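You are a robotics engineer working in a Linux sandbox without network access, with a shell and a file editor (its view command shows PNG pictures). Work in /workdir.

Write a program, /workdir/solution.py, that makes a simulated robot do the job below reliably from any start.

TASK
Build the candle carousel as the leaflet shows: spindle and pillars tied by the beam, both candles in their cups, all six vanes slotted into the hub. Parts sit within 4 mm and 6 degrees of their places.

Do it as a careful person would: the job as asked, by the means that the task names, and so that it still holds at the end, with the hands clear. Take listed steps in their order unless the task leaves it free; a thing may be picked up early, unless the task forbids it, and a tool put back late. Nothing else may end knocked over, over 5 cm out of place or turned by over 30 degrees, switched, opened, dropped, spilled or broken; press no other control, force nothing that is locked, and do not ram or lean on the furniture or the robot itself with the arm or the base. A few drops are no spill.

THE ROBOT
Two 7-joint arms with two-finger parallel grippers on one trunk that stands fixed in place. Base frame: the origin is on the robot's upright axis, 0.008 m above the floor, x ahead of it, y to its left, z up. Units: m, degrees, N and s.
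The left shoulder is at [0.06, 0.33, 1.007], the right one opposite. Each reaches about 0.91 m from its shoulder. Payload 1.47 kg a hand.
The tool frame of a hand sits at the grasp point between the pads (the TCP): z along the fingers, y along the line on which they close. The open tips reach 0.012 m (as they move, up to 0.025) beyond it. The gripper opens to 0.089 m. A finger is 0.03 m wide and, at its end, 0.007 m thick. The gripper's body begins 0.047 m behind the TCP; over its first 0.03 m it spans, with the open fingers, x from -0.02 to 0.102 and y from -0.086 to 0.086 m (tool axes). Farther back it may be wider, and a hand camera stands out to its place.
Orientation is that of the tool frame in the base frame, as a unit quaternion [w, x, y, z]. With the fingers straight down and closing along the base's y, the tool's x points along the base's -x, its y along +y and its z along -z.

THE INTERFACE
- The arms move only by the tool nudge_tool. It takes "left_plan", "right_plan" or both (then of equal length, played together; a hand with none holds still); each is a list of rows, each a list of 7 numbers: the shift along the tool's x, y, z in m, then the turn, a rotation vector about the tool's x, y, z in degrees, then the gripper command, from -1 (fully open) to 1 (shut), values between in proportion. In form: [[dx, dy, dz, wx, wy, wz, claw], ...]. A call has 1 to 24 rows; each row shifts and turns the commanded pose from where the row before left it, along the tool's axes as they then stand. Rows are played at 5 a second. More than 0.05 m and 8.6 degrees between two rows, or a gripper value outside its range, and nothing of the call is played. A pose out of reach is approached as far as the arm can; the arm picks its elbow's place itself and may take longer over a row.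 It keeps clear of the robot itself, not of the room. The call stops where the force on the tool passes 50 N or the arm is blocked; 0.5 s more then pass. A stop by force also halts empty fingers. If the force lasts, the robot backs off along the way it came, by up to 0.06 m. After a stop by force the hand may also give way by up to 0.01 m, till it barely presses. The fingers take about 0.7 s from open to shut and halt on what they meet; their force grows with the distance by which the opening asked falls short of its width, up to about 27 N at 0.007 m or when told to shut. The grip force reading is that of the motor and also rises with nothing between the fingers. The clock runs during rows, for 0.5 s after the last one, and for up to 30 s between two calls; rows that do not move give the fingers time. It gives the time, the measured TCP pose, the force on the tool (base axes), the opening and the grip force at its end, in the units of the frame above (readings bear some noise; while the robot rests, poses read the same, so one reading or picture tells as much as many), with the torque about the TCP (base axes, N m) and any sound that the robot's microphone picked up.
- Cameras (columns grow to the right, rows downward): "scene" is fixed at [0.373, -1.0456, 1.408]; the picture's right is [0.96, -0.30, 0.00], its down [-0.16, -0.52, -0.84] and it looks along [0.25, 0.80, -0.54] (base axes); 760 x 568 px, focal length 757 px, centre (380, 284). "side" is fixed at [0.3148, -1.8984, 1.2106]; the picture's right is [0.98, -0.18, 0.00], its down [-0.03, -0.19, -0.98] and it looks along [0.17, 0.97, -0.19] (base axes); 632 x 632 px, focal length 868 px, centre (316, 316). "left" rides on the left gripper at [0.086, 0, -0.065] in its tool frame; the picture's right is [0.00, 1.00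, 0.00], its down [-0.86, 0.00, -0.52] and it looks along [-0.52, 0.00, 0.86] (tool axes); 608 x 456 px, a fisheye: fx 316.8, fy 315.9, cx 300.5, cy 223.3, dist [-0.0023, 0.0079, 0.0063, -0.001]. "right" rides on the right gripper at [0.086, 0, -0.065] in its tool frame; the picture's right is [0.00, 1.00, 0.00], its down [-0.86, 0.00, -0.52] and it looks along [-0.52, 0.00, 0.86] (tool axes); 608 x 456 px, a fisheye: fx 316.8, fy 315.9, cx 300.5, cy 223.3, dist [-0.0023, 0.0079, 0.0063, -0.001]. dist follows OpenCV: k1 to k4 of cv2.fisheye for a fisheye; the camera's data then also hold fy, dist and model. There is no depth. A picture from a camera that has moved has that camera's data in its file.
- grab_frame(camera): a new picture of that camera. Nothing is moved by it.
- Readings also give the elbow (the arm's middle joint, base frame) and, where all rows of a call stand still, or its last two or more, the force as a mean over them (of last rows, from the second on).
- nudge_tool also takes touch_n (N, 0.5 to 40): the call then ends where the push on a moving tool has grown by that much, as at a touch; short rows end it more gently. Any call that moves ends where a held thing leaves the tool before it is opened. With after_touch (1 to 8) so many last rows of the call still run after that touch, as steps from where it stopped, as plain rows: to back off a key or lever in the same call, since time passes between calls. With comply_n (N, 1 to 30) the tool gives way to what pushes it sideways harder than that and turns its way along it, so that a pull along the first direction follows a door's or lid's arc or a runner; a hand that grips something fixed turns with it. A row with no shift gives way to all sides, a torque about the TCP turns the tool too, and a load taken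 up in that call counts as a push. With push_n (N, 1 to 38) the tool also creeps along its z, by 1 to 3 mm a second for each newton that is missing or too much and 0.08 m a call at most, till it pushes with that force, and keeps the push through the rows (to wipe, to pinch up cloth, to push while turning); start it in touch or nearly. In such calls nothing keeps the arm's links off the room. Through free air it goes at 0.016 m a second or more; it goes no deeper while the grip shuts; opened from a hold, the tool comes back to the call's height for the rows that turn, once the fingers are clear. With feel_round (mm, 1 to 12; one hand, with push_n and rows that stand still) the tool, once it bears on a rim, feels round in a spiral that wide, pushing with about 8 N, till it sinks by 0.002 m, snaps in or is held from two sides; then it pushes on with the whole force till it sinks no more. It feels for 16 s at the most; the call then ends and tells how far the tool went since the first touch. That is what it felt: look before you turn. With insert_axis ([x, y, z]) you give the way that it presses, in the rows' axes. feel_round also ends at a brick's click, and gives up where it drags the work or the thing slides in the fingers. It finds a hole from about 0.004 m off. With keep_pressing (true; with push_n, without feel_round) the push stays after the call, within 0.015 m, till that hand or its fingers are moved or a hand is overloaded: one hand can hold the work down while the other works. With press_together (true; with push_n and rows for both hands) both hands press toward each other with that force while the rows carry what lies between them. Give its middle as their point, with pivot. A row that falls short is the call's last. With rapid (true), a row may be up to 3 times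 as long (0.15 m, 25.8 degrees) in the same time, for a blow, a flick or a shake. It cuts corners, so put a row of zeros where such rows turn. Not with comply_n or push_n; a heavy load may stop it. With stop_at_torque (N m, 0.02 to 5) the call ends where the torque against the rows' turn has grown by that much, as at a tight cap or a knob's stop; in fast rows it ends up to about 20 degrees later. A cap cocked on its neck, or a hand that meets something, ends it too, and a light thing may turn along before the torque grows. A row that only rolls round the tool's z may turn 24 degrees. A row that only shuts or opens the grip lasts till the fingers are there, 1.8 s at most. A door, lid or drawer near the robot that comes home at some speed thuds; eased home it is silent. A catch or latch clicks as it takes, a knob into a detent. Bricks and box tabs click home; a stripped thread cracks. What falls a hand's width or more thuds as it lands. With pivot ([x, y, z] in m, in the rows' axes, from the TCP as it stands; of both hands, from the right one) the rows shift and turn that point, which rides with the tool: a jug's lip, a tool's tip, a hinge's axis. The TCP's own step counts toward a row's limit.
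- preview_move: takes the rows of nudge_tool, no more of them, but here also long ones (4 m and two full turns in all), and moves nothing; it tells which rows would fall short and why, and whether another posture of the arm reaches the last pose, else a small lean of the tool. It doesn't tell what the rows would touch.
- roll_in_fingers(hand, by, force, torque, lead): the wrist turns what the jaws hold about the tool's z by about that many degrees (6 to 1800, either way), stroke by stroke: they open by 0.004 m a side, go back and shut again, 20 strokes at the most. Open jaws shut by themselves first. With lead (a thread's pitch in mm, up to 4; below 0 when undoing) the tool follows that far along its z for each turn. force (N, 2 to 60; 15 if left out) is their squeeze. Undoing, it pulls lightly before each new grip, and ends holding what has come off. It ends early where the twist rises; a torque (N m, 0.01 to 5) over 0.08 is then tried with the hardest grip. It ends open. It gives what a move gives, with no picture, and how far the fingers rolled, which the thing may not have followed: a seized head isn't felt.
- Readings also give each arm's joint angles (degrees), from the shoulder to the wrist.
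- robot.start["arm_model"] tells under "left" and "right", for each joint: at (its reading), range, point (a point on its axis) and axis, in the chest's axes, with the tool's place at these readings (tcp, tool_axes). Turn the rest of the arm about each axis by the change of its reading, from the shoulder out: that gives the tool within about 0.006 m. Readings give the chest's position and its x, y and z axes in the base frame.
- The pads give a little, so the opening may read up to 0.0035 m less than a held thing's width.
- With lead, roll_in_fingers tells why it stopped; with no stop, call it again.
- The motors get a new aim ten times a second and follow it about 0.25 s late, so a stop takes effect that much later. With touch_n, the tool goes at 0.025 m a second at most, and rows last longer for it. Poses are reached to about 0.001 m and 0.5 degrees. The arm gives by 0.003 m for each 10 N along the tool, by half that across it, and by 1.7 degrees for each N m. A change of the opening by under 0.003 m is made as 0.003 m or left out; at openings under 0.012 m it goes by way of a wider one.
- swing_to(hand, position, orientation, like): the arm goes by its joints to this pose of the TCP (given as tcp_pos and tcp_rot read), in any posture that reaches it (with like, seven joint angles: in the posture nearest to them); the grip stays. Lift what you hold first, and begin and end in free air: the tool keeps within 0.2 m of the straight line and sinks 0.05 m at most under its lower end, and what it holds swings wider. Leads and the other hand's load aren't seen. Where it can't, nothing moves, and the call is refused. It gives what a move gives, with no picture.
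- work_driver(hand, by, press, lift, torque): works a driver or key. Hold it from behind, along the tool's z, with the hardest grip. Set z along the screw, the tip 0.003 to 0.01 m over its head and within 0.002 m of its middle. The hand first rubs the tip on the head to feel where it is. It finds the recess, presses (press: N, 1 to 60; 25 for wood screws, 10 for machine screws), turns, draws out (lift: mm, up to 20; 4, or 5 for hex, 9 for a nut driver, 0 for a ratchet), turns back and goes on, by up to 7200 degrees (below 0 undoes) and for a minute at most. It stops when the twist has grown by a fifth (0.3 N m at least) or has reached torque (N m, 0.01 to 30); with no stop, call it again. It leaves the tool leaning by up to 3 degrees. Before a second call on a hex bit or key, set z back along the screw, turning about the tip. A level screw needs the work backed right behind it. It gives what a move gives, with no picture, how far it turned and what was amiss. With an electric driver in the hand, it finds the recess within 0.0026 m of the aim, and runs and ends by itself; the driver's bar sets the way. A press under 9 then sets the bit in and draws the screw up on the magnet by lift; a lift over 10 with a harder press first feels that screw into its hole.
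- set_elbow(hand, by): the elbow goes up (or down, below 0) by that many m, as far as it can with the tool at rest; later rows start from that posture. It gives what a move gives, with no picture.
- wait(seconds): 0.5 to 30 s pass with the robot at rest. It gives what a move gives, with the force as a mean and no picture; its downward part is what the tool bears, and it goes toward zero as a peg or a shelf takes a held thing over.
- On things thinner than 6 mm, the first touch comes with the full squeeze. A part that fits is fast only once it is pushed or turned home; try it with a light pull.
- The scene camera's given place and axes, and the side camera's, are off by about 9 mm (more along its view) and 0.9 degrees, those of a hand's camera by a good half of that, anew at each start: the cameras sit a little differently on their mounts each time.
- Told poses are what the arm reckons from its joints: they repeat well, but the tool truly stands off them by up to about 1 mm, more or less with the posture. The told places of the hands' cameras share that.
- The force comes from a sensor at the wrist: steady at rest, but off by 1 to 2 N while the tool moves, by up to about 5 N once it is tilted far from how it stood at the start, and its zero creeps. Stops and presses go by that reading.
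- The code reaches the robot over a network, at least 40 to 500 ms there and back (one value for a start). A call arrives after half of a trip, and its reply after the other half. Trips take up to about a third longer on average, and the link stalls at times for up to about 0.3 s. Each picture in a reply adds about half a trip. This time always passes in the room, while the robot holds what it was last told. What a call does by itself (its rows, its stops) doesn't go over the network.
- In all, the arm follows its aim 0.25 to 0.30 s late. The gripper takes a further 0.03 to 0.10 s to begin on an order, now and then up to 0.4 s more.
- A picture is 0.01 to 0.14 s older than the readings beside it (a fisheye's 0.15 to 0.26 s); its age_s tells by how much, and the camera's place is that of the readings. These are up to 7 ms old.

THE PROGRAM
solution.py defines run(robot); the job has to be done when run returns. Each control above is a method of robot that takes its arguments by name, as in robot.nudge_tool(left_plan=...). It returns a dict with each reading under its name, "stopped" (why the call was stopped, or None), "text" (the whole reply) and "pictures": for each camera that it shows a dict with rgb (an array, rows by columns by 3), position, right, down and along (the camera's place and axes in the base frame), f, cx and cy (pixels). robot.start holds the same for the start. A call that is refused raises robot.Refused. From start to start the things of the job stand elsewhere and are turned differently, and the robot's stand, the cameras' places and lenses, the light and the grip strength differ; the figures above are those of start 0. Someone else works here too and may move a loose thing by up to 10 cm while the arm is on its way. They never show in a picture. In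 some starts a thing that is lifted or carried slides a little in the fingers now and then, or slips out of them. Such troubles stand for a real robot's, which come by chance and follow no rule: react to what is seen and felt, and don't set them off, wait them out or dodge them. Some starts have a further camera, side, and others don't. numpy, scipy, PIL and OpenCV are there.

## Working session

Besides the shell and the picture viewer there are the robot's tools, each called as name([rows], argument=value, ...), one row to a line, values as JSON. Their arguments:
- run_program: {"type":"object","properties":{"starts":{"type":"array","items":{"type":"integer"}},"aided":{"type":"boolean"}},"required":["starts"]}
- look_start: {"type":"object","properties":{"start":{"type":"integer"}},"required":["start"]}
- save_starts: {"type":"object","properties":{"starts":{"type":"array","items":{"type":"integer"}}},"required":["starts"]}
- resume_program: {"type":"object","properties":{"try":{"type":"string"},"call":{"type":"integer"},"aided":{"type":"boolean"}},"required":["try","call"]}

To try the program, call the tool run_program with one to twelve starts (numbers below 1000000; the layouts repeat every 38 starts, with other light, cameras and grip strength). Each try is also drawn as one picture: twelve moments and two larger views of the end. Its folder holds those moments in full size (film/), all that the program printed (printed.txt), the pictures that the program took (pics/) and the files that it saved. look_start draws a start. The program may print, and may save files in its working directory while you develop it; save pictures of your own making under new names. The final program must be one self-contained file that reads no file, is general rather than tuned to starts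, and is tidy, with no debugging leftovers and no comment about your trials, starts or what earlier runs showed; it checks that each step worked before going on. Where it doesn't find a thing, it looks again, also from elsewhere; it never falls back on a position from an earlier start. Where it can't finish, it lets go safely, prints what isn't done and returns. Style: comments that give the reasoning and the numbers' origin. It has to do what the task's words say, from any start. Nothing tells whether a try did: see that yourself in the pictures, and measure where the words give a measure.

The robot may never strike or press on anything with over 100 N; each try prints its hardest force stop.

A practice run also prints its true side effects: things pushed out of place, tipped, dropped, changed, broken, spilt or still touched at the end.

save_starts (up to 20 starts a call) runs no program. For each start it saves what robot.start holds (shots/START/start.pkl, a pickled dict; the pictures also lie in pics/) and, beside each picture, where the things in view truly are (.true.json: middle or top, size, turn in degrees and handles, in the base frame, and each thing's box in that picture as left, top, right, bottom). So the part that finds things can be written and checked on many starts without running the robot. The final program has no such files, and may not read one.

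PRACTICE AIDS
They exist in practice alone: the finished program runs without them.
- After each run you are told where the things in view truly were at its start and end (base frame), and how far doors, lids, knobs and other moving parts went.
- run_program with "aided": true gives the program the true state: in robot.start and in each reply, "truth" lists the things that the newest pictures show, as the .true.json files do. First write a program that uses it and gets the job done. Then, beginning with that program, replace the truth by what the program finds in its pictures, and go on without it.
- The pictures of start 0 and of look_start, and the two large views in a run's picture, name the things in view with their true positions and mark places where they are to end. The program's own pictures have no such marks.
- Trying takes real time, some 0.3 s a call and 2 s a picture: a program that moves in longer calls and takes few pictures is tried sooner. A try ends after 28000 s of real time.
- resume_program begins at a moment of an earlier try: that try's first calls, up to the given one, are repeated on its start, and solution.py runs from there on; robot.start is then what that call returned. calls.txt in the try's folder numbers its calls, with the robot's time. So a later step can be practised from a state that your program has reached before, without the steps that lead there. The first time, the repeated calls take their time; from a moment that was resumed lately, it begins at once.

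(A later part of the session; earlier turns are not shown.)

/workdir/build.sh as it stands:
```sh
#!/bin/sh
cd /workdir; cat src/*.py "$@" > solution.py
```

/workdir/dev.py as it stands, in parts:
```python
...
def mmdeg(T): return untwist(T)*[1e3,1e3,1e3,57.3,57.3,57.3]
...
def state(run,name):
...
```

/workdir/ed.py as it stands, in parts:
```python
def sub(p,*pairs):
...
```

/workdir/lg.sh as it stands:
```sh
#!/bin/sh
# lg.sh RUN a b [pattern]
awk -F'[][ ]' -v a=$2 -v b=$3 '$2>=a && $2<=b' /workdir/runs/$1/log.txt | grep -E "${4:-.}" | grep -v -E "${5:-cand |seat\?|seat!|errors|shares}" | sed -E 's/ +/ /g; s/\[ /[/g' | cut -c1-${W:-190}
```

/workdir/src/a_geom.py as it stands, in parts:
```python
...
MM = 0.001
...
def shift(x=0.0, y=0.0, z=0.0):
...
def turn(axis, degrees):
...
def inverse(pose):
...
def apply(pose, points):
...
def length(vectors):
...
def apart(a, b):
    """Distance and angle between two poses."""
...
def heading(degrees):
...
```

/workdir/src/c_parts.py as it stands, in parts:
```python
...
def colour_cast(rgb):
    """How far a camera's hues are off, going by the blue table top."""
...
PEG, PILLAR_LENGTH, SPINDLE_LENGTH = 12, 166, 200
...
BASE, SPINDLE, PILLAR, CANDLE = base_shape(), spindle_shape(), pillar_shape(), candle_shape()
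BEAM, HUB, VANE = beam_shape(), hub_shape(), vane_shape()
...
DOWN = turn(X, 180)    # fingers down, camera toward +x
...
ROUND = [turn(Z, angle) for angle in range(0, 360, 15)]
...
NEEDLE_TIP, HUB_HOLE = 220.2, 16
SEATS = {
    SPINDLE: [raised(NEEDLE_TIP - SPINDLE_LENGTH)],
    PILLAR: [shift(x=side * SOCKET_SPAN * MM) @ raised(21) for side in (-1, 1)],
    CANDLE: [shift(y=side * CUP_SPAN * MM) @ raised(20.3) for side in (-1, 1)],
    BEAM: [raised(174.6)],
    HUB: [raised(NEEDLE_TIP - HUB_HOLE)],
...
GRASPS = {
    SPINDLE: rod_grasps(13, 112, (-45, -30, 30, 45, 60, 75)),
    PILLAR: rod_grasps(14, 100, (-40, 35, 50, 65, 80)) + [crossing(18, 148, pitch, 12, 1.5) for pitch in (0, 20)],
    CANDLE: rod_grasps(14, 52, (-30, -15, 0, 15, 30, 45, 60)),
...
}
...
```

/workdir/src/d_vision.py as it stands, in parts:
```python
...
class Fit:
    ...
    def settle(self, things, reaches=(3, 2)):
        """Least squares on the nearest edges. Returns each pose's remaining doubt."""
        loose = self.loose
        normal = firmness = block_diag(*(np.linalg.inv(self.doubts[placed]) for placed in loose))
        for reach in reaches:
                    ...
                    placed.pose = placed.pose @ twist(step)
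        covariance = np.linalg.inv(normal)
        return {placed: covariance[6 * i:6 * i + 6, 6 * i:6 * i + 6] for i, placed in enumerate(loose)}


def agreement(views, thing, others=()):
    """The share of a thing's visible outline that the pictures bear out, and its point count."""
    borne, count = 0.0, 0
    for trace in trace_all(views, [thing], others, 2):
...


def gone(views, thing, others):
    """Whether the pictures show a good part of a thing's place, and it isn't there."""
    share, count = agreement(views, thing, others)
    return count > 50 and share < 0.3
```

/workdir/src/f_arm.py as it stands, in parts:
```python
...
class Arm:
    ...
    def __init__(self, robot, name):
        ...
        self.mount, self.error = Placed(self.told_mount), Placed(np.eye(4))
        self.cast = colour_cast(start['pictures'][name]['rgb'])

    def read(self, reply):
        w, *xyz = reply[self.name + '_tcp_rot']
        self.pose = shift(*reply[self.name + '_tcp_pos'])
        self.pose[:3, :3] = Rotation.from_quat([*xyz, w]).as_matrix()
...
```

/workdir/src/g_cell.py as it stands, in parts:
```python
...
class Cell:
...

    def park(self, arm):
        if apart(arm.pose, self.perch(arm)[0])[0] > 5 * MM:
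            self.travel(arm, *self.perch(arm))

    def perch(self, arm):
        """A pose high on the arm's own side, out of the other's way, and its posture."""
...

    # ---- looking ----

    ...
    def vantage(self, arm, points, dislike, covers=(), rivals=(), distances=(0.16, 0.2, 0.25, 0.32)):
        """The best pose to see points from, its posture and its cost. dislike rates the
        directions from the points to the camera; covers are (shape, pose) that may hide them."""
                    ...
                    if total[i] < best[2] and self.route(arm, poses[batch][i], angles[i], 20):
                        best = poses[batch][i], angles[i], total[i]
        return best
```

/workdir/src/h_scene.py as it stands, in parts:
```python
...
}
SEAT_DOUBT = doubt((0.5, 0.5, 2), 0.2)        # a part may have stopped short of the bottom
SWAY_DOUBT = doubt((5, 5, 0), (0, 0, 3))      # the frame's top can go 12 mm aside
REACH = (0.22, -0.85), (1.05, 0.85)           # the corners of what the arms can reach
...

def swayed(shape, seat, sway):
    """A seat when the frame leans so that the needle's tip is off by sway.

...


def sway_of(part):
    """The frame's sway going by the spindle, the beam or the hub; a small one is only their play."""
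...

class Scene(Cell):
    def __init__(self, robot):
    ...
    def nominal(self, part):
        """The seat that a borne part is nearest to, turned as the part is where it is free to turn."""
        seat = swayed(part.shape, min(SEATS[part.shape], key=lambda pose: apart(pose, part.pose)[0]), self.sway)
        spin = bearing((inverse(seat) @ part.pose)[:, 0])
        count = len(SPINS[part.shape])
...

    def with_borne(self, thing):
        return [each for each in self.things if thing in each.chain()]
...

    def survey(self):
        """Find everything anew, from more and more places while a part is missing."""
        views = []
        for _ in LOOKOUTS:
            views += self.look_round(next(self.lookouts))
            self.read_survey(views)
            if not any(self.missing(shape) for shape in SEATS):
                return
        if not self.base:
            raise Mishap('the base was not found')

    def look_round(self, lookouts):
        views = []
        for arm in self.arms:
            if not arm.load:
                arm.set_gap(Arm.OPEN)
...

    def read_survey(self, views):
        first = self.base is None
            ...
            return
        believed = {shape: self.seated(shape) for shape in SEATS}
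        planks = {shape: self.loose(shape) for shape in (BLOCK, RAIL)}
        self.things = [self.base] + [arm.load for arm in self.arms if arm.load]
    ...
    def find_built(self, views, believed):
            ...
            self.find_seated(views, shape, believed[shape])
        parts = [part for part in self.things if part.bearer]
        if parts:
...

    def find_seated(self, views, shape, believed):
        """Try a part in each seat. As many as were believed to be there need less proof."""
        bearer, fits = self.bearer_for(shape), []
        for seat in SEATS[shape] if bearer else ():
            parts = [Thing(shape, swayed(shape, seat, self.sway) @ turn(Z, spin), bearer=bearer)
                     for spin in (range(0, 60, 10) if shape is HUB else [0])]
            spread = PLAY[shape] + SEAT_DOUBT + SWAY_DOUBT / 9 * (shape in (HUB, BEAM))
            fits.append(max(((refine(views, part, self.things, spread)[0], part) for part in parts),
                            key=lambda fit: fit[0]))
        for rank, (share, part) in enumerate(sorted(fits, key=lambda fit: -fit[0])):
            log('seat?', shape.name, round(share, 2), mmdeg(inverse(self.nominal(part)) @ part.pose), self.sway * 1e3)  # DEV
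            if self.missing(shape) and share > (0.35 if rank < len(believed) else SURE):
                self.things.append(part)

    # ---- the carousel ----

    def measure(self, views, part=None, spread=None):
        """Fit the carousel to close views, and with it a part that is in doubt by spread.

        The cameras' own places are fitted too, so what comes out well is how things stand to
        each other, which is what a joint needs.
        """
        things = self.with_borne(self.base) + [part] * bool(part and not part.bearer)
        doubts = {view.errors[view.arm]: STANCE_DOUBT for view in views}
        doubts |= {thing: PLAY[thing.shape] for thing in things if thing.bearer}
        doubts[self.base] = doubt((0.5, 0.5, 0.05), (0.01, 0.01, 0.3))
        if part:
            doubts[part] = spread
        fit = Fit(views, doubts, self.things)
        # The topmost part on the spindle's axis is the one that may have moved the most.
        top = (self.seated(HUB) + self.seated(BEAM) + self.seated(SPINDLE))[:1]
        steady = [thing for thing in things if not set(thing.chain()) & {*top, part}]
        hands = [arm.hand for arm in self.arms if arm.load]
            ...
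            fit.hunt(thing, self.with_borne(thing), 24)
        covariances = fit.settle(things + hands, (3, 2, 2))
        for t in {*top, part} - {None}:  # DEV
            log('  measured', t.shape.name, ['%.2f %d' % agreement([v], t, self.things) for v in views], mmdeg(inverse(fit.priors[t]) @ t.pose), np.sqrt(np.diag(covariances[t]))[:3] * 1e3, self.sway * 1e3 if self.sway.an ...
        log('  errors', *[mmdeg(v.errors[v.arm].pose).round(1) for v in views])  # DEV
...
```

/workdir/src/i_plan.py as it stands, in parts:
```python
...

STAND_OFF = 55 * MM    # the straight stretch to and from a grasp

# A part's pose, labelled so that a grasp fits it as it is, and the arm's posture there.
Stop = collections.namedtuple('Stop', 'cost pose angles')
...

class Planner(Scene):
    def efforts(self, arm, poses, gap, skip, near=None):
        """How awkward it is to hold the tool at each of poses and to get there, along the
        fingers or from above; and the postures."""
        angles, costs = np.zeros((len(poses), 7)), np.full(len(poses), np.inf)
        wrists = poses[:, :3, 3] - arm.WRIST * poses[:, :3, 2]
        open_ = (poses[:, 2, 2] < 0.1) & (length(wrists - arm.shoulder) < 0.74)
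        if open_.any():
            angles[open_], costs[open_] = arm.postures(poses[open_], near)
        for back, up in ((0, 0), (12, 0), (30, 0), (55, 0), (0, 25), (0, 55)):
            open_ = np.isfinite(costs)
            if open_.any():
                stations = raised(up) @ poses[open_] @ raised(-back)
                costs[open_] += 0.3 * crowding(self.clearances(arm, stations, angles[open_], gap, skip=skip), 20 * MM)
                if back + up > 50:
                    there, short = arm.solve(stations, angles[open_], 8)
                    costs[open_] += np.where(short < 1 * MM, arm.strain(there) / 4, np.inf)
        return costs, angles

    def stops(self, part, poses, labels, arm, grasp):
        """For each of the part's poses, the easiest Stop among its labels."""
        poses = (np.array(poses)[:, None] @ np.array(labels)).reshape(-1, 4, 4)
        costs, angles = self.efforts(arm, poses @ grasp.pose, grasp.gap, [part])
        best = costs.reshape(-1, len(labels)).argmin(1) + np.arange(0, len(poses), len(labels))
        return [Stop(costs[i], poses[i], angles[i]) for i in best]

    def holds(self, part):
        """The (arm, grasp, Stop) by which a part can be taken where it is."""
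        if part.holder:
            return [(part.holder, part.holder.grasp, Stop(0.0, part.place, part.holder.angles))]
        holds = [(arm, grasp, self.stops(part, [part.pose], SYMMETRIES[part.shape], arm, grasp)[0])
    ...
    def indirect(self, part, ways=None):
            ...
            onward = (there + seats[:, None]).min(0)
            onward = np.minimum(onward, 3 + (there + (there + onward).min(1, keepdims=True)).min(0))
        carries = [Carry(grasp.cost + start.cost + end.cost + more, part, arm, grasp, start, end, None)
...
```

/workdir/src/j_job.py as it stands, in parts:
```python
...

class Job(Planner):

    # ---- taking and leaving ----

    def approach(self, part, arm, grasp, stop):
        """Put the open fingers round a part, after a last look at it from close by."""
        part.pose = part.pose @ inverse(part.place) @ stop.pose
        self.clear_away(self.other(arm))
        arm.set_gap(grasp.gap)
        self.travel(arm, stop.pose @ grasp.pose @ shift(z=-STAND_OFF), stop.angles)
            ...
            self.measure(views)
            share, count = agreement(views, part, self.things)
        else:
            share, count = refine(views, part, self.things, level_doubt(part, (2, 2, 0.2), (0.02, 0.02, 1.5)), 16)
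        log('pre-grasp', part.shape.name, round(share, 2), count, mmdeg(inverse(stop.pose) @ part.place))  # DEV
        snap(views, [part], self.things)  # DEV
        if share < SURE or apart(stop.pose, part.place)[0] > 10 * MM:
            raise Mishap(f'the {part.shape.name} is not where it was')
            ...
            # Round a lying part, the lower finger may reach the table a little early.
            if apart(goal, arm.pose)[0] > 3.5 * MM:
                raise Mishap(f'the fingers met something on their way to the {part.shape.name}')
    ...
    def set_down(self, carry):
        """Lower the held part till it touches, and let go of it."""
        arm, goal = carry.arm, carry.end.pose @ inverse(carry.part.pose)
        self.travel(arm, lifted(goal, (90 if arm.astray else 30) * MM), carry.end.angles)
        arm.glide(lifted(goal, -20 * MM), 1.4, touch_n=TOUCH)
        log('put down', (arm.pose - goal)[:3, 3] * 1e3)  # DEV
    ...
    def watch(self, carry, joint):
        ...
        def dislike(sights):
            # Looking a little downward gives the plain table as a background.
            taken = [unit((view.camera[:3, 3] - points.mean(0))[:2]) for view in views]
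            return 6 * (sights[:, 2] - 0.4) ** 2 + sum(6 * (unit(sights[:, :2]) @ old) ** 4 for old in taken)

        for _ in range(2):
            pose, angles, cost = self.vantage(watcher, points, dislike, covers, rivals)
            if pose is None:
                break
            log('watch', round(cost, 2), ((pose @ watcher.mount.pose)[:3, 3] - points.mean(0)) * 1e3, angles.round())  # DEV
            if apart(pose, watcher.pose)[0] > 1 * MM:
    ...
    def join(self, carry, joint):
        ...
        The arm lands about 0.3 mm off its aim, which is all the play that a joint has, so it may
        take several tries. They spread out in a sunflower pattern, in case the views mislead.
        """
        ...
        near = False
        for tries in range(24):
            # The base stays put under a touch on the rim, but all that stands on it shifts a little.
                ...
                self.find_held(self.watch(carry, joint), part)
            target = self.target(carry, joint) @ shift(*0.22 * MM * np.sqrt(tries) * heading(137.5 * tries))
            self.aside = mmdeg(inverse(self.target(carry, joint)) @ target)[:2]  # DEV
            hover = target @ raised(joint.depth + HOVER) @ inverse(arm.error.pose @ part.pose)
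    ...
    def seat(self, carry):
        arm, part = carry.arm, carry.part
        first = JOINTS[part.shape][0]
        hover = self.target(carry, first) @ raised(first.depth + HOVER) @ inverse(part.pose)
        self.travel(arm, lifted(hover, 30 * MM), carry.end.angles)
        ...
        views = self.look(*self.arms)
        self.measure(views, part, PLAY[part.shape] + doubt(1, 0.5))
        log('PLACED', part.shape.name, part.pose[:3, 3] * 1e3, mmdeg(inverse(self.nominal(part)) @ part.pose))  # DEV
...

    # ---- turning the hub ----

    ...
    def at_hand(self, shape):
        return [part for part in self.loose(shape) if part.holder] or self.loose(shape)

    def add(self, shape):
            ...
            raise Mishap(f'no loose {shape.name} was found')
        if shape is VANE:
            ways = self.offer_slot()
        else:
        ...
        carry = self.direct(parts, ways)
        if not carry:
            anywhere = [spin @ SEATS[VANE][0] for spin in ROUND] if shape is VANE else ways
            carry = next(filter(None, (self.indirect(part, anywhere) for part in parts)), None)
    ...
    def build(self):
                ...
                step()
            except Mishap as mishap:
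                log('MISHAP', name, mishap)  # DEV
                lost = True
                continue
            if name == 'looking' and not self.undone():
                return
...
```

View /workdir/runs/022_start15/zoom195.jpg

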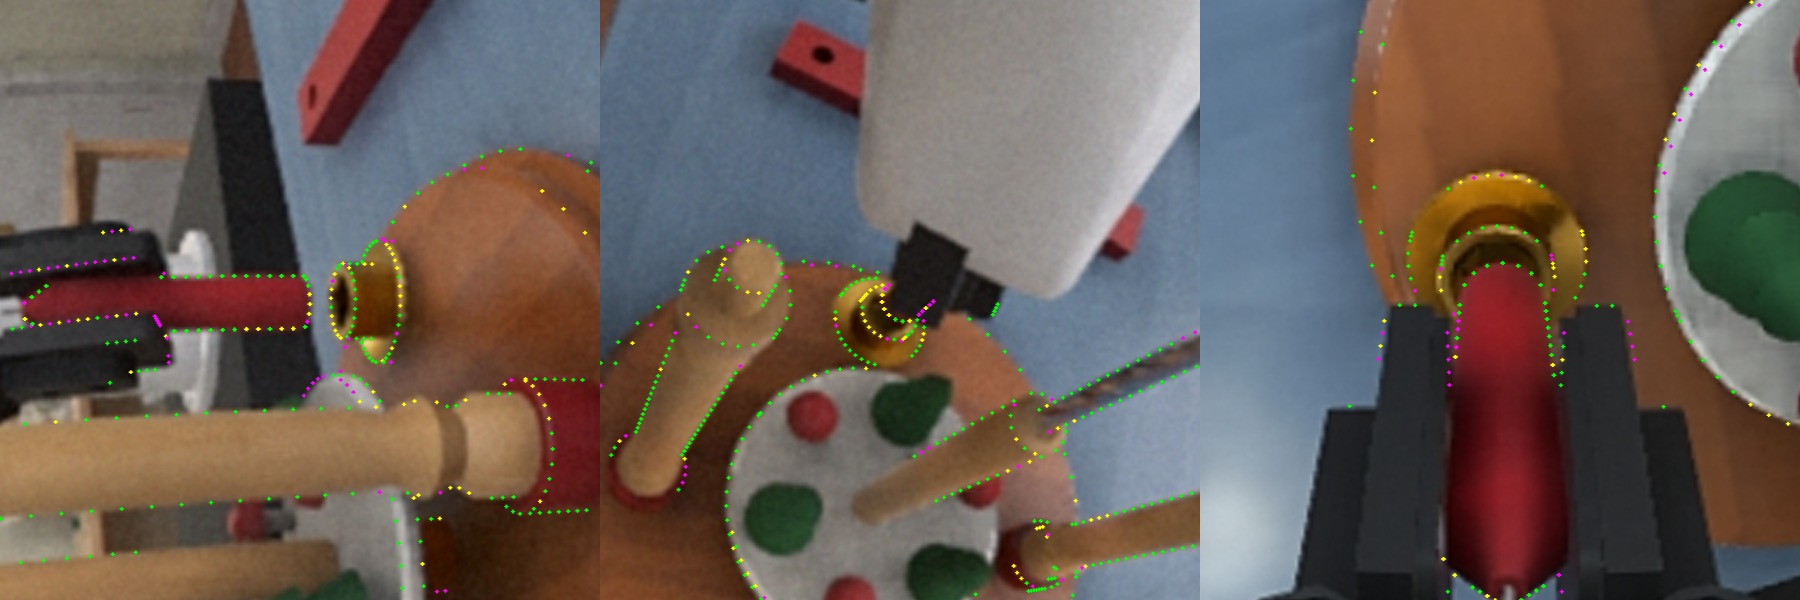

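```bash
cd /workdir && python3 tp.py 022_start13 510 514 vane | cut -c1-330; python3 tp.py 022_start14 690 694 vane| cut -c1-330;  python3 tp.py 022_start15 634 638 vane| cut -c1-330; cat > t21.py <<'E'
from dev import *
for run,n in (('022_start13','513M'),('022_start14','693M'),('022_start15','637M')):
    J=state(run,n); arm=J.arms[1]
    v=min(J.loose(VANE),key=lambda v:apart(v.place,arm.pose)[0])
    g=GRASPS[VANE][0]
    print(run,'tool in goal frame',mmdeg(inverse(v.place@g.pose)@arm.pose),'table',J.table.height,'gap',arm.gap,'vane z axis',v.place[:3,2], 'tool z',arm.pose[:3,2])
    names=['table','trunk']+[t.shape.name for t in J.standing()]+['arm']
    for P in (arm.pose,v.place@g.pose):
        r=J.clearances(arm,P[None],arm.angles[None],arm.gap)[0]; print([(n,round(v*1e3,1)) for n,v in zip(names,r) if v<.04])
E
python3 t21.py
```

```text
510 swing right 0  1064.3  [ 397.5 -238.7  811.2] [0.3, 1.3, 0.4] 18.0 [26, 31, 0, 109, -17, 90, -149] 
512    ('vane', 530.0, 82.0, 964.0, -4.0, 6) ('vane', 494.0, 30.0, 968.0, -64.0, 3) ('vane', 502.0, 138.0, 962.0, 56.0, 6) ('vane', 404.0, 91.0, 968.0, 176.0, 3) ('vane', 440.0, 143.0, 964.0, 116.0, 5) ('vane', 390.0, -280.0, 755.0, 13.0, 34)
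513 nudge right 15 {'touch_n': 4} 1069.6 stopped in row 15 (right hand): the force on the t [ 370.3 -268.6  779.8] [0.3, 1.1, 1.3] 18.0 [25, 29, 0, 118, -18, 83, -148] 
514 nudge right 6  1071.6  [ 399.8 -235.7  813.4] [0.2, 1.3, 0.3] 18.0 [26, 31, 1, 108, -17, 91, -149] 
690 swing right 0  1241.3  [ 482.3 -161.8  803.1] [-1.0, -0.1, 3.8] 18.0 [39, 37, 1, 102, -38, 84, -166] 
692    ('vane', 702.0, 20.0, 956.0, -22.0, 5) ('vane', 692.0, 82.0, 954.0, 39.0, 6) ('vane', 584.0, 66.0, 958.0, 159.0, 4) ('vane', 504.0, -198.0, 746.0, 55.0, 34) ('vane', 653.0, -20.0, 960.0, -81.0, 3) ('vane', 633.0, 105.0, 955.0, 99.0, 6)
693 nudge right 14 {'touch_n': 4} 1246.1 stopped in row 14 (right hand): the force on the t [ 482.2 -202.6  770.9] [-1.4, -0.5, 4.7] 18.0 [36, 37, 0, 108, -41, 77, -164] 
694 nudge right 6  1247.9  [ 482.2 -159.2  804.7] [-1.1, -0.4, 3.7] 18.0 [38, 37, 2, 101, -38, 85, -166] 
634 swing right 0  1169.1  [ 609.6 -142.2  809. ] [0.0, -1.1, -1.5] 18.1 [6, 30, 0, 115, 82, 47, -89] 
636    ('vane', 599.0, -102.0, 753.0, -142.0, 34) ('vane', 632.0, -254.0, 764.0, 165.0, 3) ('vane', 397.0, 7.0, 962.0, -114.0, 6) ('vane', 385.0, 115.0, 968.0, 126.0, 1) ('vane', 485.0, 72.0, 962.0, 7.0, 6) ('vane', 460.0, 15.0, 960.0, -54.0, 7)
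637 nudge right 14 {'touch_n': 4} 1174.2 stopped in row 14 (right hand): the force on the t [ 621.4 -103.9  777.9] [-0.2, -1.0, -0.7] 18.1 [8, 36, 3, 110, 86, 43, -91] 
638 nudge right 6  1176.1  [ 607.4 -145.6  811.1] [-0.2, -1.1, -1.5] 18.1 [5, 29, 0, 116, 82, 47, -89] 
022_start13 tool in goal frame [ 0.08  0.4  -3.55 -0.14  0.09  0.15] table 0.7476373876652365 gap 18.0 vane z axis [-0.04  0.56  0.83] tool z [-0.52 -0.59 -0.61]
[('table', np.float64(2.7)), ('vane', np.float64(1.9))]
[('table', np.float64(0.7)), ('vane', np.float64(2.3))]
022_start14 tool in goal frame [ 0.04  0.13 -3.52 -0.1   0.    0.28] table 0.7385043723667575 gap 18.0 vane z axis [-0.39  0.4   0.83] tool z [-0.01 -0.79 -0.62]
[('table', np.float64(2.9)), ('beam', np.float64(31.7)), ('vane', np.float64(2.2))]
[('table', np.float64(0.8)), ('beam', np.float64(33.3)), ('vane', np.float64(2.3))]
022_start15 tool in goal frame [ 0.89  0.07 -4.03  0.05 -0.08 -0.12] table 0.7449410862985536 gap 18.1 vane z axis [ 0.26 -0.49  0.83] tool z [ 0.23  0.75 -0.61]
[('table', np.float64(3.5)), ('vane', np.float64(2.3))]
[('table', np.float64(0.6)), ('vane', np.float64(2.3))]
```

```bash
cd /workdir && python3 -c "
import cv2,numpy as np
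a=cv2.imread('runs/022_start1/snap580.jpg'); b=cv2.imread('runs/022_start9/snap470.jpg')
cv2.imwrite('v/a.jpg',cv2.resize(np.hstack([a[:,:1824],b[:,:1824]]),None,fx=.5,fy=.5,interpolation=cv2.INTER_AREA))"; W=200 ./lg.sh 022_start1 555 580 'shares|errors|watch' xxx
```

```text
[561 1158s] errors [0. -0.5 0.1 0.1 -0.1 0.1] [-0.1 1. 0.8 -0.1 -0.2 0.1]
[561 1158s] shares ba 0.78/82 sp 0.81/40 pi 0.33/3 pi 0.89/68 be 0.83/60 hu 0.57/112 ca 0.90/26 ca 0.85/17 va 0.44/108 va 0.74/147 va 0.81/142 va 0.93/118 va 0.85/93
[568 1168s] errors [0.1 -0.5 -0. 0.1 -0.1 0.1] [-0.2 1. 0.7 -0. -0.2 0.1]
[568 1168s] shares ba 0.77/78 sp 0.88/40 pi 0.33/3 pi 0.83/68 be 0.79/60 hu 0.53/114 ca 0.90/28 ca 0.83/15 va 0.42/110 va 0.73/147 va 0.83/142 va 0.89/116 va 0.77/95
[574 1176s] errors [-0. -0.5 0.2 0.1 -0. 0.1] [-0.2 0.8 0.8 -0.1 -0.2 0.1]
[574 1176s] shares ba 0.76/76 sp 0.86/40 pi 0.33/3 pi 0.77/68 be 0.77/62 hu 0.52/110 ca 0.88/31 ca 0.88/23 va 0.47/106 va 0.77/147 va 0.88/142 va 0.90/118 va 0.83/95
[580 1186s] errors [0.2 -0.6 0.3 0.1 0. 0.2] [-0.1 1. 0.8 -0. -0.2 0. ]
[580 1186s] shares ba 0.69/67 sp 0.89/43 pi 0.29/4 pi 0.85/68 be 0.76/60 hu 0.60/110 ca 0.92/33 ca 0.81/13 va 0.29/111 va 0.85/147 va 0.89/142 va 0.90/111 va 0.85/23
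```

View /workdir/v/a.jpg

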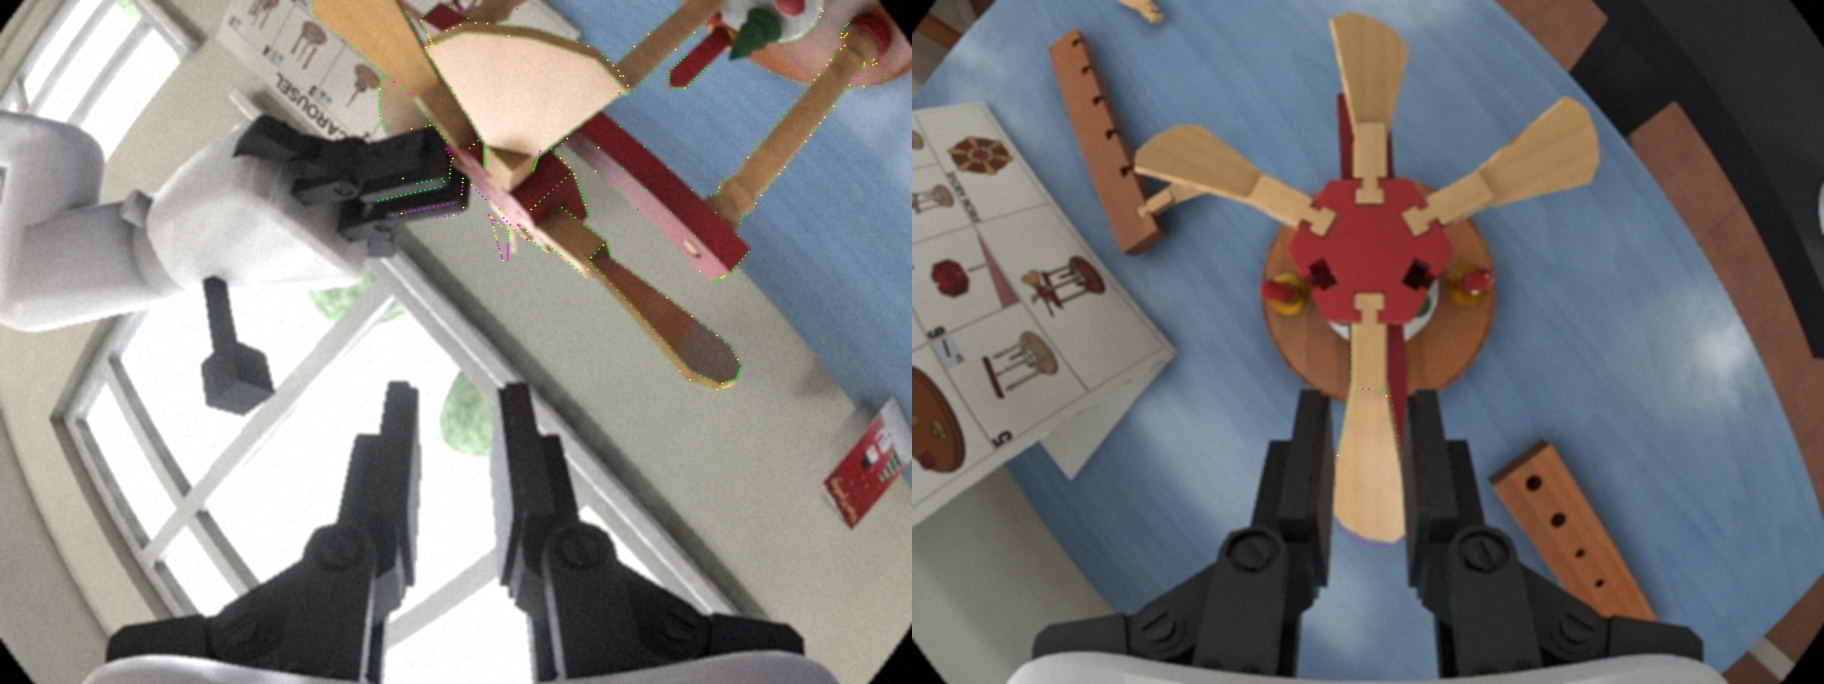

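```bash
cd /workdir && cat ed.py && grep -n "perch" src/*.py && cat src/e_search.py
```

```text
def sub(p,*pairs):
    import glob
    p=glob.glob('/workdir/src/'+p+'*')[0]; s=open(p).read()
    for a,b in zip(pairs[::2],pairs[1::2]):
        if isinstance(a,tuple):
            assert s.count(a[0])==1,(p,a[0],s.count(a[0])); i=s.index(a[0]); j=s.index(a[1],i+1) if a[1] else len(s); s=s[:i]+b+s[j:]
        else:
            assert s.count(a)==1,(p,a,s.count(a)); s=s.replace(a,b)
    open(p,'w').write(s)
src/g_cell.py:91:        corners = np.array([near[:count], near[count:], np.tile(self.perch(arm)[1], (count, 1))])
src/g_cell.py:146:        if apart(arm.pose, self.perch(arm)[0])[0] > 5 * MM:
src/g_cell.py:147:            self.travel(arm, *self.perch(arm))
src/g_cell.py:149:    def perch(self, arm):
src/j_job.py:97:        if not self.route(arm, *self.perch(arm)):


# ======================================================================================
# Searching: finding things on the table by their paint
# ======================================================================================

class Chart:
    """What a set of views shows above a patch of the table, layer by layer.

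    A place inside a thing has that thing's paint from wherever it is seen, and a place beside
    it has not. So a thing is found by sliding its inside and its surroundings over the layers.
    """

    CELL = 3 * MM

    def __init__(self, views, low, high, explained=()):
        """The paint of the explained things is left out, so that only what else there is shows."""
        self.views, self.low = views, np.array(low)
        self.size = np.ceil((np.array(high) - low) / self.CELL / 8).astype(int) * 8
        self.clear = [self.past(view, [arm.load for arm in view.told if arm.load], 0.4) for view in views]
        self.fresh = [self.past(view, explained, 1.5) if explained else 1 for view in views]
        self.layers = {}

    @staticmethod
    def past(view, things, distance):
        """The part of a picture in which neither the hands nor things show within distance."""
        lens = view.picture
        rows, columns = lens['rgb'].shape[:2]
        pixels = np.stack(np.meshgrid(np.arange(2, columns, 4), np.arange(2, rows, 4)), -1)
        off_axis = (pixels - [lens['cx'], lens['cy']]) / [lens['f'], lens['fy']]
        angle = length(off_axis)[..., None]
        rays = np.concatenate([np.sin(angle) * unit(off_axis), np.cos(angle)], -1)
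        shown = view.shows(apply(view.camera, distance * rays.reshape(-1, 3)), things, 3 * MM)
        return cv2.resize(shown.reshape(pixels.shape[:2]).astype(np.float32), (columns, rows))

    def sightings(self, paint, height):
        """Each view's share of the paint on the cells at that height, and whether it sees them."""
        coarse = np.stack(np.meshgrid(*(np.arange(3.5, n, 8) for n in self.size), indexing='ij'), -1)
        points = np.insert(self.low + coarse * self.CELL, 2, height, -1)
        for view, clear, fresh in zip(self.views, self.clear, self.fresh):
            pixels = cv2.resize(view.pixels(points).astype(np.float32), None, fx=8, fy=8)
            yield sample(view.paints[paint] * fresh, pixels), sample(clear, pixels)

    def layer(self, paint, height):
        key = paint, round(height / (4 * MM))
        if key not in self.layers:
            shares, seen = np.array(list(self.sightings(paint, key[1] * 4 * MM))).swapaxes(0, 1)
            self.layers[key] = (shares * seen).sum(0) / (seen.sum(0) + 0.3)
        return self.layers[key]

    def table_height(self, lowest, highest):
        """The height at which the views agree best on what is table top and what is not."""
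        def discord(height):
            shares, seen = np.array(list(self.sightings(BLUE, height))).swapaxes(0, 1)
            mean = (shares * seen).sum(0) / (seen.sum(0) + 1e-6)
            return (seen * (shares - mean) ** 2).sum() / np.maximum(seen.sum(0) - 1, 0).sum()

        # The outlines that agree are those of the flat parts, about 12 mm above the top.
        return min(np.arange(lowest, highest, 4 * MM), key=discord) - 12 * MM

    def table_outline(self, height):
        blue = (self.layer(BLUE, height) > 0.5).astype(np.uint8)
        cells = np.argwhere(cv2.morphologyEx(blue, cv2.MORPH_OPEN, np.ones((15, 15))))
        return cv2.convexHull((self.low + cells * self.CELL).astype(np.float32))

    def candidates(self, shape, rests, table):
        """The likely poses of a shape on the table, best first, as (score, pose)."""
        found = []
        rows, columns = self.size
        for rest, period in rests:
            rest = shift(*-apply(rest, shape.middle)[:2], table.height) @ rest
            marks = list(probes(shape, rest))
            reach = max(length(point[:2]) for point, _, _ in marks)
            count = int(np.ceil(np.radians(period) * reach / (3 * MM + reach / 12)))
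            turns = np.array([turn(Z, period * k / count) for k in range(count)])
            scores = np.zeros((count, rows, columns), np.float32)
            for point, paint, weight in marks:
                layer = np.float32(weight) * self.layer(paint, max(point[2], table.height))
                for score, (i, j) in zip(scores, np.round(turns[:, :2, :3] @ point / self.CELL).astype(int)):
                    score[max(-i, 0):rows - max(i, 0), max(-j, 0):columns - max(j, 0)] += (
                        layer[max(i, 0):rows - max(-i, 0), max(j, 0):columns - max(-j, 0)])
            best = scores.max(0)
            for i, j in np.argwhere((best >= cv2.dilate(best, np.ones((9, 9)))) & (best > 0.15)):
                place = self.low + np.array([i, j]) * self.CELL
                if table.room(place) > -10 * MM:
                    found.append((best[i, j], shift(*place) @ turns[scores[:, i, j].argmax()] @ rest))
        return sorted(found, key=lambda candidate: -candidate[0])


class Table:
    def __init__(self, height, outline=None):
        self.height, self.outline = height, outline

    def room(self, place):
        """How far within the table's edge a place lies."""
        return cv2.pointPolygonTest(self.outline, (float(place[0]), float(place[1])), True)


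@functools.lru_cache(None)
def cloud(shape):
    """For each paint of a shape: points within it, points a little outside, and how little."""
    halo = 4 * MM + shape.radius / 25
    points = shape.middle + (shape.extent + 2 * halo) * np.random.default_rng(0).uniform(-1, 1, (80000, 3))
    distances = shape.distances(points)
    result = {}
    for paint in set(shape.solid_paints) - {ANY}:
        away = distances[np.equal(shape.solid_paints, paint)].min(0)
        result[paint] = points[away < 0][:1500], points[(away > halo) & (away < 2 * halo)], halo
    return result


def probes(shape, rest, count=40):
    """(point, paint, weight): within a resting shape a paint counts for it, beside it against it."""
    for paint, (inside, outside, halo) in cloud(shape).items():
        inside, outside = apply(rest, inside), apply(rest, outside)
        beside = outside[cKDTree(inside[:, :2]).query(outside[:, :2])[0] > halo]
        for sign, points in ((1, inside), (-1, beside)):
            # Each next point is the farthest from those taken, which spreads them evenly.
            nearest = np.full(len(points), np.inf)
            for _ in range(count):
                point = points[nearest.argmax()]
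                nearest = np.minimum(nearest, length(points - point))
                yield point, paint, sign / count / len(cloud(shape))


def overlap(thing, other, margin):
    """The share of a thing that lies within margin of another."""
    points = np.vstack([inside[::10] for inside, _, _ in cloud(thing.shape).values()])
    return np.mean(other.shape.distance(apply(inverse(other.place) @ thing.place, points)) < margin)


def refine(views, thing, others, spread, reach=10):
    """Fit a thing to the views within spread (a covariance); returns its agreement."""
    fit = Fit(views, {thing: spread}, others)
    fit.hunt(thing, [thing], reach)
    fit.settle([thing])
    return agreement(views, thing, others)


def find(chart, shape, rests, table, known, count=1, fallen=False):
    """Up to count things of that shape that the views bear out and that aren't among the known.
    For a fallen thing the rests are only rough."""
    found, sure = [], []
    for score, pose in chart.candidates(shape, rests, table)[:4 * count + 20]:
        thing = Thing(shape, pose)
        if len(sure) >= count and score < 0.8 * sure[count - 1]:
            break
        if any(overlap(thing, other, 3 * MM) > 0.5 for other in known):
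            continue
        off = max(2.5, (shape.radius / 0.07) ** 2)    # mm; the larger a thing, the vaguer its place
        spread = level_doubt(thing, (off, off, 0.5), (0.05, 0.05, 3))
        if fallen:
            spread = doubt(2, 4 if shape in RODS else (8, 4, 4), shift(*shape.middle))
            refine(chart.views, thing, known, 4 * spread, 16)
        share, points = refine(chart.views, thing, known, spread, 5 + 2 * off)
        log('cand', shape.name, round(score, 2), round(share, 2), points, thing.pose[:3, 3], thing.pose[:3, 2], fallen)  # DEV
        # A true fit shows three quarters of its outline or more; one to the leaflet's drawings
        # up to 0.6, with a score under 0.3.
        if share > (0.55 if fallen else 0.7) and share + score > 1:
            # Of two fits to one thing, the one that accounts for more edges is right.
            found = sorted(found + [((share - 0.5) * points, share, score, thing)], key=lambda fit: -fit[0])
            found = [fit for i, fit in enumerate(found)
                     if all(overlap(fit[-1], better[-1], 10 * MM) < 0.4 for better in found[:i])]
            sure = sorted((score for _, share, score, _ in found if share > 0.75), reverse=True)
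    return [fit[-1] for fit in found[:count]]
```

```bash
cd /workdir && cat > e1.py <<'E'
from ed import sub
sub('f_', '''        self.cast = colour_cast(start['pictures'][name]['rgb'])
''', '''        self.cast = colour_cast(start['pictures'][name]['rgb'])
        # The arm parks high on its own side, out of the other's way.
        self.perch = shift(*self.shoulder + [0.33, 0.06 * self.side, 0.14]) @ turn(Y, -20) @ DOWN
        self.parked = self.postures(self.perch[None])[0][0]
''')
sub('g_', "np.tile(self.perch(arm)[1], (count, 1))", "np.tile(arm.parked, (count, 1))",
 ("    def park(self, arm):", "    # ---- looking"), '''    def park(self, arm):
        if apart(arm.pose, arm.perch)[0] > 5 * MM:
            self.travel(arm, arm.perch, arm.parked)

''')
sub('d_', ("def gone(", None), '''def gone(views, thing, others):
    """Whether the pictures show a good part of a thing's place, and none of them the thing.
    Glare may wash its paint out in one."""
    shares, counts = np.transpose([agreement([view], thing, others) for view in views])
    return counts.sum() > 50 and shares @ counts < 0.25 * counts.sum() and not (shares[counts > 12] > 0.55).any()
''')
sub('i_', ("class Planner(Scene):", "    def stops("), '''class Planner(Scene):
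    def __init__(self, robot):
        super().__init__(robot)
        self.setbacks = {arm: [] for arm in self.arms}    # postures at which a step has failed

    def efforts(self, arm, poses, gap, skip, near=None):
        """How awkward it is to hold the tool at each of poses and to get there, along the
        fingers or from above; and the postures."""
        angles, costs = np.zeros((len(poses), 7)), np.full(len(poses), np.inf)
        wrists = poses[:, :3, 3] - arm.WRIST * poses[:, :3, 2]
        left = np.flatnonzero((poses[:, 2, 2] < 0.1) & (length(wrists - arm.shoulder) < 0.74))
        if len(left):
            angles[left], costs[left] = arm.postures(poses[left], near)
        for posture in self.setbacks[arm]:
            costs += 1.5 * (np.abs(angles - posture).max(1) < 12)
        for ends, shares in ((poses @ shift(z=-STAND_OFF), (0, 1, 0.2, 0.55)), (lifted(poses, STAND_OFF), (1, 0.45))):
            there = angles.copy()
            for share in shares:
                left = np.flatnonzero(np.isfinite(costs))
                if not len(left):
                    break
                if share == 1:
                    there[left], short = arm.solve(ends[left], angles[left], 8)
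                    costs[left] += np.where(short < 1 * MM, arm.strain(there[left]) / 4, np.inf)
                stations, postures = ((a + share * (b - a))[left] for a, b in ((poses, ends), (angles, there)))
                room = self.clearances(arm, stations, postures, gap, None, skip, [self.other(arm).parked] * (share == 1))
                costs[left] += 0.3 * crowding(room, 20 * MM)
        return costs, angles

''')
sub('h_', ("def sway_of(part):", "class Scene"), '''def lean_of(part):
    """How far aside the needle's tip is, going by the spindle, the beam or the hub."""
    middle = apply(part.pose, part.shape.middle)
    return middle * [1, 1, 0] * SPINDLE_LENGTH / (middle[2] / MM + SPINDLE_LENGTH - NEEDLE_TIP)


def sway_of(part):
    """The same for the whole frame; a small lean is only the part's own play."""
    return lean_of(part) * (length(lean_of(part)) > 3.5 * MM)


''',
"SEAT_DOUBT = doubt((0.5, 0.5, 2), 0.2)        # a part may have stopped short of the bottom\n",
"TIED_PLAY = doubt(0.3, (0.15, 0.15, 0.01))    # the spindle's, with its needle through the beam\n"
"SEAT_DOUBT = doubt((1, 1, 2), 0.5)            # a part may have stopped short of the bottom\n",
'''        seat = swayed(part.shape, min(SEATS[part.shape], key=lambda pose: apart(pose, part.pose)[0]), self.sway)
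''', '''        sway = lean_of(*self.seated(BEAM)) if part.shape is SPINDLE and self.seated(BEAM) else self.sway
        seat = swayed(part.shape, min(SEATS[part.shape], key=lambda pose: apart(pose, part.pose)[0]), sway)
''',
("    def survey(self):", "    def look_round"), '''    def survey(self):
        """Find everything anew, from more and more places while a part is missing."""
        views, believed = [], {shape: len(self.seated(shape)) for shape in SEATS}
        for _ in LOOKOUTS:
            views += self.look_round(next(self.lookouts))
            self.read_survey(views, believed)
            if not any(self.missing(shape) for shape in SEATS):
                break
        if not self.base:
            raise Mishap('the base was not found')
        for shape in SEATS:
            if len(self.seated(shape)) > believed[shape]:
                self.inspect(shape)

''',
"def read_survey(self, views):", "def read_survey(self, views, believed):",
"        believed = {shape: self.seated(shape) for shape in SEATS}\n", "",
("        parts = [part for part in self.things if part.bearer]", "    # ---- the carousel ----"), '''
    def find_seated(self, views, shape, believed):
        """Try a part in each seat. As many as were believed to be there count unless they are gone."""
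        bearer, fits = self.bearer_for(shape), []
        for seat in SEATS[shape] if bearer else ():
            parts = [Thing(shape, swayed(shape, seat, self.sway) @ turn(Z, spin), bearer=bearer)
                     for spin in (range(0, 60, 10) if shape is HUB else [0])]
            spread = PLAY[shape] + SEAT_DOUBT / 9 + SWAY_DOUBT / 9 * (shape in (HUB, BEAM))
            fits.append(max(((refine(views, part, self.things, spread)[0], part) for part in parts),
                            key=lambda fit: fit[0]))
        for rank, (share, part) in enumerate(sorted(fits, key=lambda fit: -fit[0])):
            log('seat?', shape.name, round(share, 2), mmdeg(inverse(self.nominal(part)) @ part.pose), self.sway * 1e3)  # DEV
            if self.missing(shape) and (share > SURE or (rank < believed and not gone(views, part, self.things))):
                self.things.append(part)

    def inspect(self, shape):
        """Look from close by whether the parts of a shape are right down in their seats, which a
        survey can't tell. One that isn't counts as loose, unless another rests on it."""
        for part in self.seated(shape):
            arm = min(self.arms, key=lambda arm: (bool(arm.load), length(part.place[:3, 3] - arm.shoulder)))
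            covers = [(thing.shape, thing.place) for thing in self.standing() if thing is not part]
            points = apply(part.place, part.shape.balls[::4, :3])
            pose, angles = self.vantage(arm, points, steepness, covers, [self.other(arm).angles])
            if pose is not None and not self.bears_more(shape):
                self.travel(arm, pose, angles)
                self.measure(self.look(arm), part, PLAY[shape] + 4 * SEAT_DOUBT)
                log('INSPECT', shape.name, mmdeg(inverse(self.nominal(part)) @ part.pose))  # DEV
                if not self.at_home(part):
                    part.pose, part.bearer = part.place, None
                self.park(arm)

''',
"    def with_borne(self, thing):", '''    def bears_more(self, shape):
        """Whether a part is in place that rests on those of a shape."""
        return bool(self.seated({SPINDLE: BEAM, PILLAR: BEAM, BEAM: HUB, HUB: VANE}.get(shape)))

    def with_borne(self, thing):''',
'''        if part:
            doubts[part] = spread
''', '''        if self.seated(BEAM) and not self.seated(HUB):
            doubts |= {spindle: TIED_PLAY for spindle in self.seated(SPINDLE)}
        if part:
            doubts[part] = spread
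''',
'''        covariances = fit.settle(things + hands, (3, 2, 2))
''', '''        fit.settle(things + hands, (3, 2, 2))
''', ", np.sqrt(np.diag(covariances[t]))[:3] * 1e3", "",
"def swayed(shape, seat, sway):", '''def steepness(sights):
    """A cost for directions to look from: a little above level gives the plain table as a background."""
    return 6 * (sights[:, 2] - 0.4) ** 2


def swayed(shape, seat, sway):''')
sub('d_', '''"""Least squares on the nearest edges. Returns each pose's remaining doubt."""''', '''"""Least squares on the nearest edges."""''',
 "normal = firmness = block_diag", "firmness = block_diag",
 ("        covariance = np.linalg.inv(normal)", "\n\ndef agreement"), "")
sub('g_', '"""The best pose to see points from, its posture and its cost. dislike rates the', '"""The best pose to see points from and its posture, or two Nones. dislike rates the',
 "best = poses[batch][i], angles[i], total[i]\n        return best", "best = poses[batch][i], angles[i], total[i]\n        log('vantage', round(best[2], 2))  # DEV\n        return best[:2]")
sub('j_', "self.route(arm, *self.perch(arm))", "self.route(arm, arm.perch, arm.parked)",
"class Job(Planner):\n", '''class Job(Planner):
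    def __init__(self, robot):
        super().__init__(robot)
        self.errands = {}    # the posture that an arm is working toward
''',
'''        part.pose = part.pose @ inverse(part.place) @ stop.pose
''', '''        part.pose = part.pose @ inverse(part.place) @ stop.pose
        self.errands = {arm: stop.angles}
''',
"share, count = agreement(views, part, self.things)", "share, _ = agreement(views, part.bearer, self.things)",
"share, count = refine(views, part", "share, _ = refine(views, part", "round(share, 2), count, mmdeg(inverse(stop.pose)", "round(share, 2), mmdeg(inverse(stop.pose)",
"if share < SURE or apart(stop.pose", "if share < SURE * (0.6 if part.bearer else 1) or apart(stop.pose",
"apart(goal, arm.pose)[0] > 3.5 * MM", "apart(goal, arm.pose)[0] > 5 * MM",
'''carry.end.pose @ inverse(carry.part.pose)
''', '''carry.end.pose @ inverse(carry.part.pose)
        self.errands = {arm: carry.end.angles}
''',
'''        first = JOINTS[part.shape][0]
''', '''        self.errands = {arm: carry.end.angles}
        first = JOINTS[part.shape][0]
''',
'''            # Looking a little downward gives the plain table as a background.
''', '', "return 6 * (sights[:, 2] - 0.4) ** 2 + sum(", "return steepness(sights) + sum(",
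"pose, angles, cost = self.vantage(", "pose, angles = self.vantage(", "log('watch', round(cost, 2), ", "log('watch', ",
"for tries in range(24):", "for tries in range(32):",
"            target = self.target(carry, joint) @ shift(*0.22 * MM * np.sqrt(tries) * heading(137.5 * tries))\n",
"            aside = np.array([0.26, 0.19, 0]) * MM * np.sqrt(tries) * heading(137.5 * tries)\n            target = self.target(carry, joint) @ shift(*aside)\n",
"take several tries. They spread out in a sunflower pattern, in case the views mislead.", "take several tries. They spread out in a sunflower pattern, in case the views mislead,\n        and more so along the pads, which is the way that the holder's own camera sees least well.",
("        self.measure(views, part, PLAY[part.shape] + doubt(1, 0.5))", "    # ---- turning the hub"), '''        self.measure(views, part, PLAY[part.shape] + SEAT_DOUBT / 2)
        log('PLACED', part.shape.name, part.pose[:3, 3] * 1e3, mmdeg(inverse(self.nominal(part)) @ part.pose))  # DEV
        if agreement(views, part, self.things)[0] < SURE or not self.at_home(part):
            part.pose, part.bearer = part.place, None
            raise Mishap(f'the {part.shape.name} does not seem to sit right')

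''',
'''        return [part for part in self.loose(shape) if part.holder] or self.loose(shape)
''', '''        """The loose parts to choose from; one that is held or lies on the base comes first."""
        parts = self.loose(shape)
        return ([part for part in parts if part.holder]
                or [part for part in parts if length((part.place - self.base.pose)[:2, 3]) < BASE.extent[0]] or parts)
''',
'''        if shape is VANE:
            ways = self.offer_slot()''', '''        if self.bears_more(shape):
            raise Mishap(f'the {shape.name} cannot be put in under what is built')
        if shape is VANE:
            ways = self.offer_slot()''',
('''        if not carry:
            anywhere''', '''        if not carry:
            raise Mishap(f'no hand can bring'''), '''        if not carry or carry.cost > 2 * DETOUR:
            anywhere = [spin @ SEATS[VANE][0] for spin in ROUND] if shape is VANE else ways
            detour = next(filter(None, (self.indirect(part, anywhere) for part in parts)), None)
            if not carry or (detour and detour.cost + DETOUR < carry.cost):
                carry = detour
''',
'''            try:
                step()
            except Mishap as mishap:
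                log('MISHAP', name, mishap)  # DEV
''', '''            self.errands = {}
            try:
                step()
            except Mishap as mishap:
                log('MISHAP', name, mishap)  # DEV
                for arm, posture in self.errands.items():
                    self.setbacks[arm].append(posture)
''')
sub('i_', "STAND_OFF = 55 * MM    # the straight stretch to and from a grasp\n", "STAND_OFF = 55 * MM    # the straight stretch to and from a grasp\nDETOUR = 3             # what one more carry counts for; an easy carry costs under 1, an awkward one 4\n",
 "np.minimum(onward, 3 + (there", "np.minimum(onward, DETOUR + (there")
E
python3 e1.py && python3 t20.py && cat > t22.py <<'E'
from t20 import *
for n in ('410M','441M'):
    J=state('022_start11',n); t=time.time(); s=J.stroke_toward([-130]); print(s and (s[0],s[2].name,s[5]),time.time()-t)
J=state('022_start6','439M'); t=time.time(); c=J.direct(J.loose(VANE),J.free_seats(VANE)); print(c.cost,c.part.pose[:3,3],time.time()-t)
for v in J.loose(VANE): print(v.pose[:3,3],[(a.name,g.pitch,g.firm,round(s.cost,1)) for a,g,s in J.holds(v)][:6])
E
python3 t22.py
```

```text
right [  22.4   44.     5.3   46.    23.1  120.5 -137.8] [ 13.45  16.84   0.45 126.51 -78.18  22.66 108.41] [-13.1 -42.2  -0.1 129.4   4.6  73.2 -13.8]
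[('vane', 36)]
[('vane', 34)]
3 0.1
right [-12.7 -42.2  -0.4 129.4   4.4  73.2 -13.8] [ 13.42  16.86   0.45 126.44 -78.1   22.64 108.27] [-12.7 -42.   -0.4 129.3   4.4  73.3 -13.5]
[]
[('vane', 34)]
2 0.0Traceback (most recent call last):
  File "/workdir/t20.py", line 13, in <module>
    c,vane,arm,grasp,stop,angle=J.stroke([-130]); print(c,grasp.pitch,grasp.gap,arm.gap)
    ^^^^^^^^^^^^^^^^^^^^^^^^^^^
TypeError: cannot unpack non-iterable NoneType object
python3.13: can't open file '/workdir/t22.py': [Errno 2] No such file or directory
```

```bash
cd /workdir && cat > t22.py <<'E'
from t20 import *
for n in ('410M','441M'):
    J=state('022_start11',n); t=time.time(); s=J.stroke_toward([-130]); print(s and (s[0],s[2].name,s[5]),time.time()-t)
J=state('022_start6','439M'); t=time.time(); c=J.direct(J.loose(VANE),J.free_seats(VANE)); print(c.cost,c.part.pose[:3,3],time.time()-t)
for v in J.loose(VANE): print(v.pose[:3,3],[(a.name,g.pitch,g.firm,round(float(s.cost),1)) for a,g,s in J.holds(v)][:6])
print([len(s.balls) for s in SEATS], BASE.extent)
E
python3 t22.py; ./build.sh tap.py; python3 -m pyflakes solution.py 2>&1 | head
```

```text
(np.float64(0.5531747331581451), 'left', np.float64(-65.0)) 1.147294282913208
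(np.float64(0.4926260975356531), 'left', np.float64(-65.0)) 1.2304940223693848
1.4825093661751314 [ 0.65 -0.24  0.77] 2.5732672214508057
[ 0.63 -0.28  0.77] [('right', 35, True, 0.9), ('right', 32, True, 0.7), ('right', 24, True, 0.5), ('right', 58, True, 1.3), ('right', -25, False, 1.0), ('right', 25, False, 1.7)]
[ 0.65 -0.24  0.77] [('right', 35, True, 0.7), ('right', 32, True, 0.6), ('right', 24, True, 0.4)]
[ 0.4  -0.58  0.76] [('right', 35, True, 0.8), ('right', 42, True, 0.9), ('right', -25, False, 0.2), ('right', 25, False, 0.2), ('right', 0, False, 0.2), ('right', 0, False, 0.2)]
[396, 69, 8, 54, 18, 199] [0.1  0.1  0.02]
python3.13: No module named pyflakes
```

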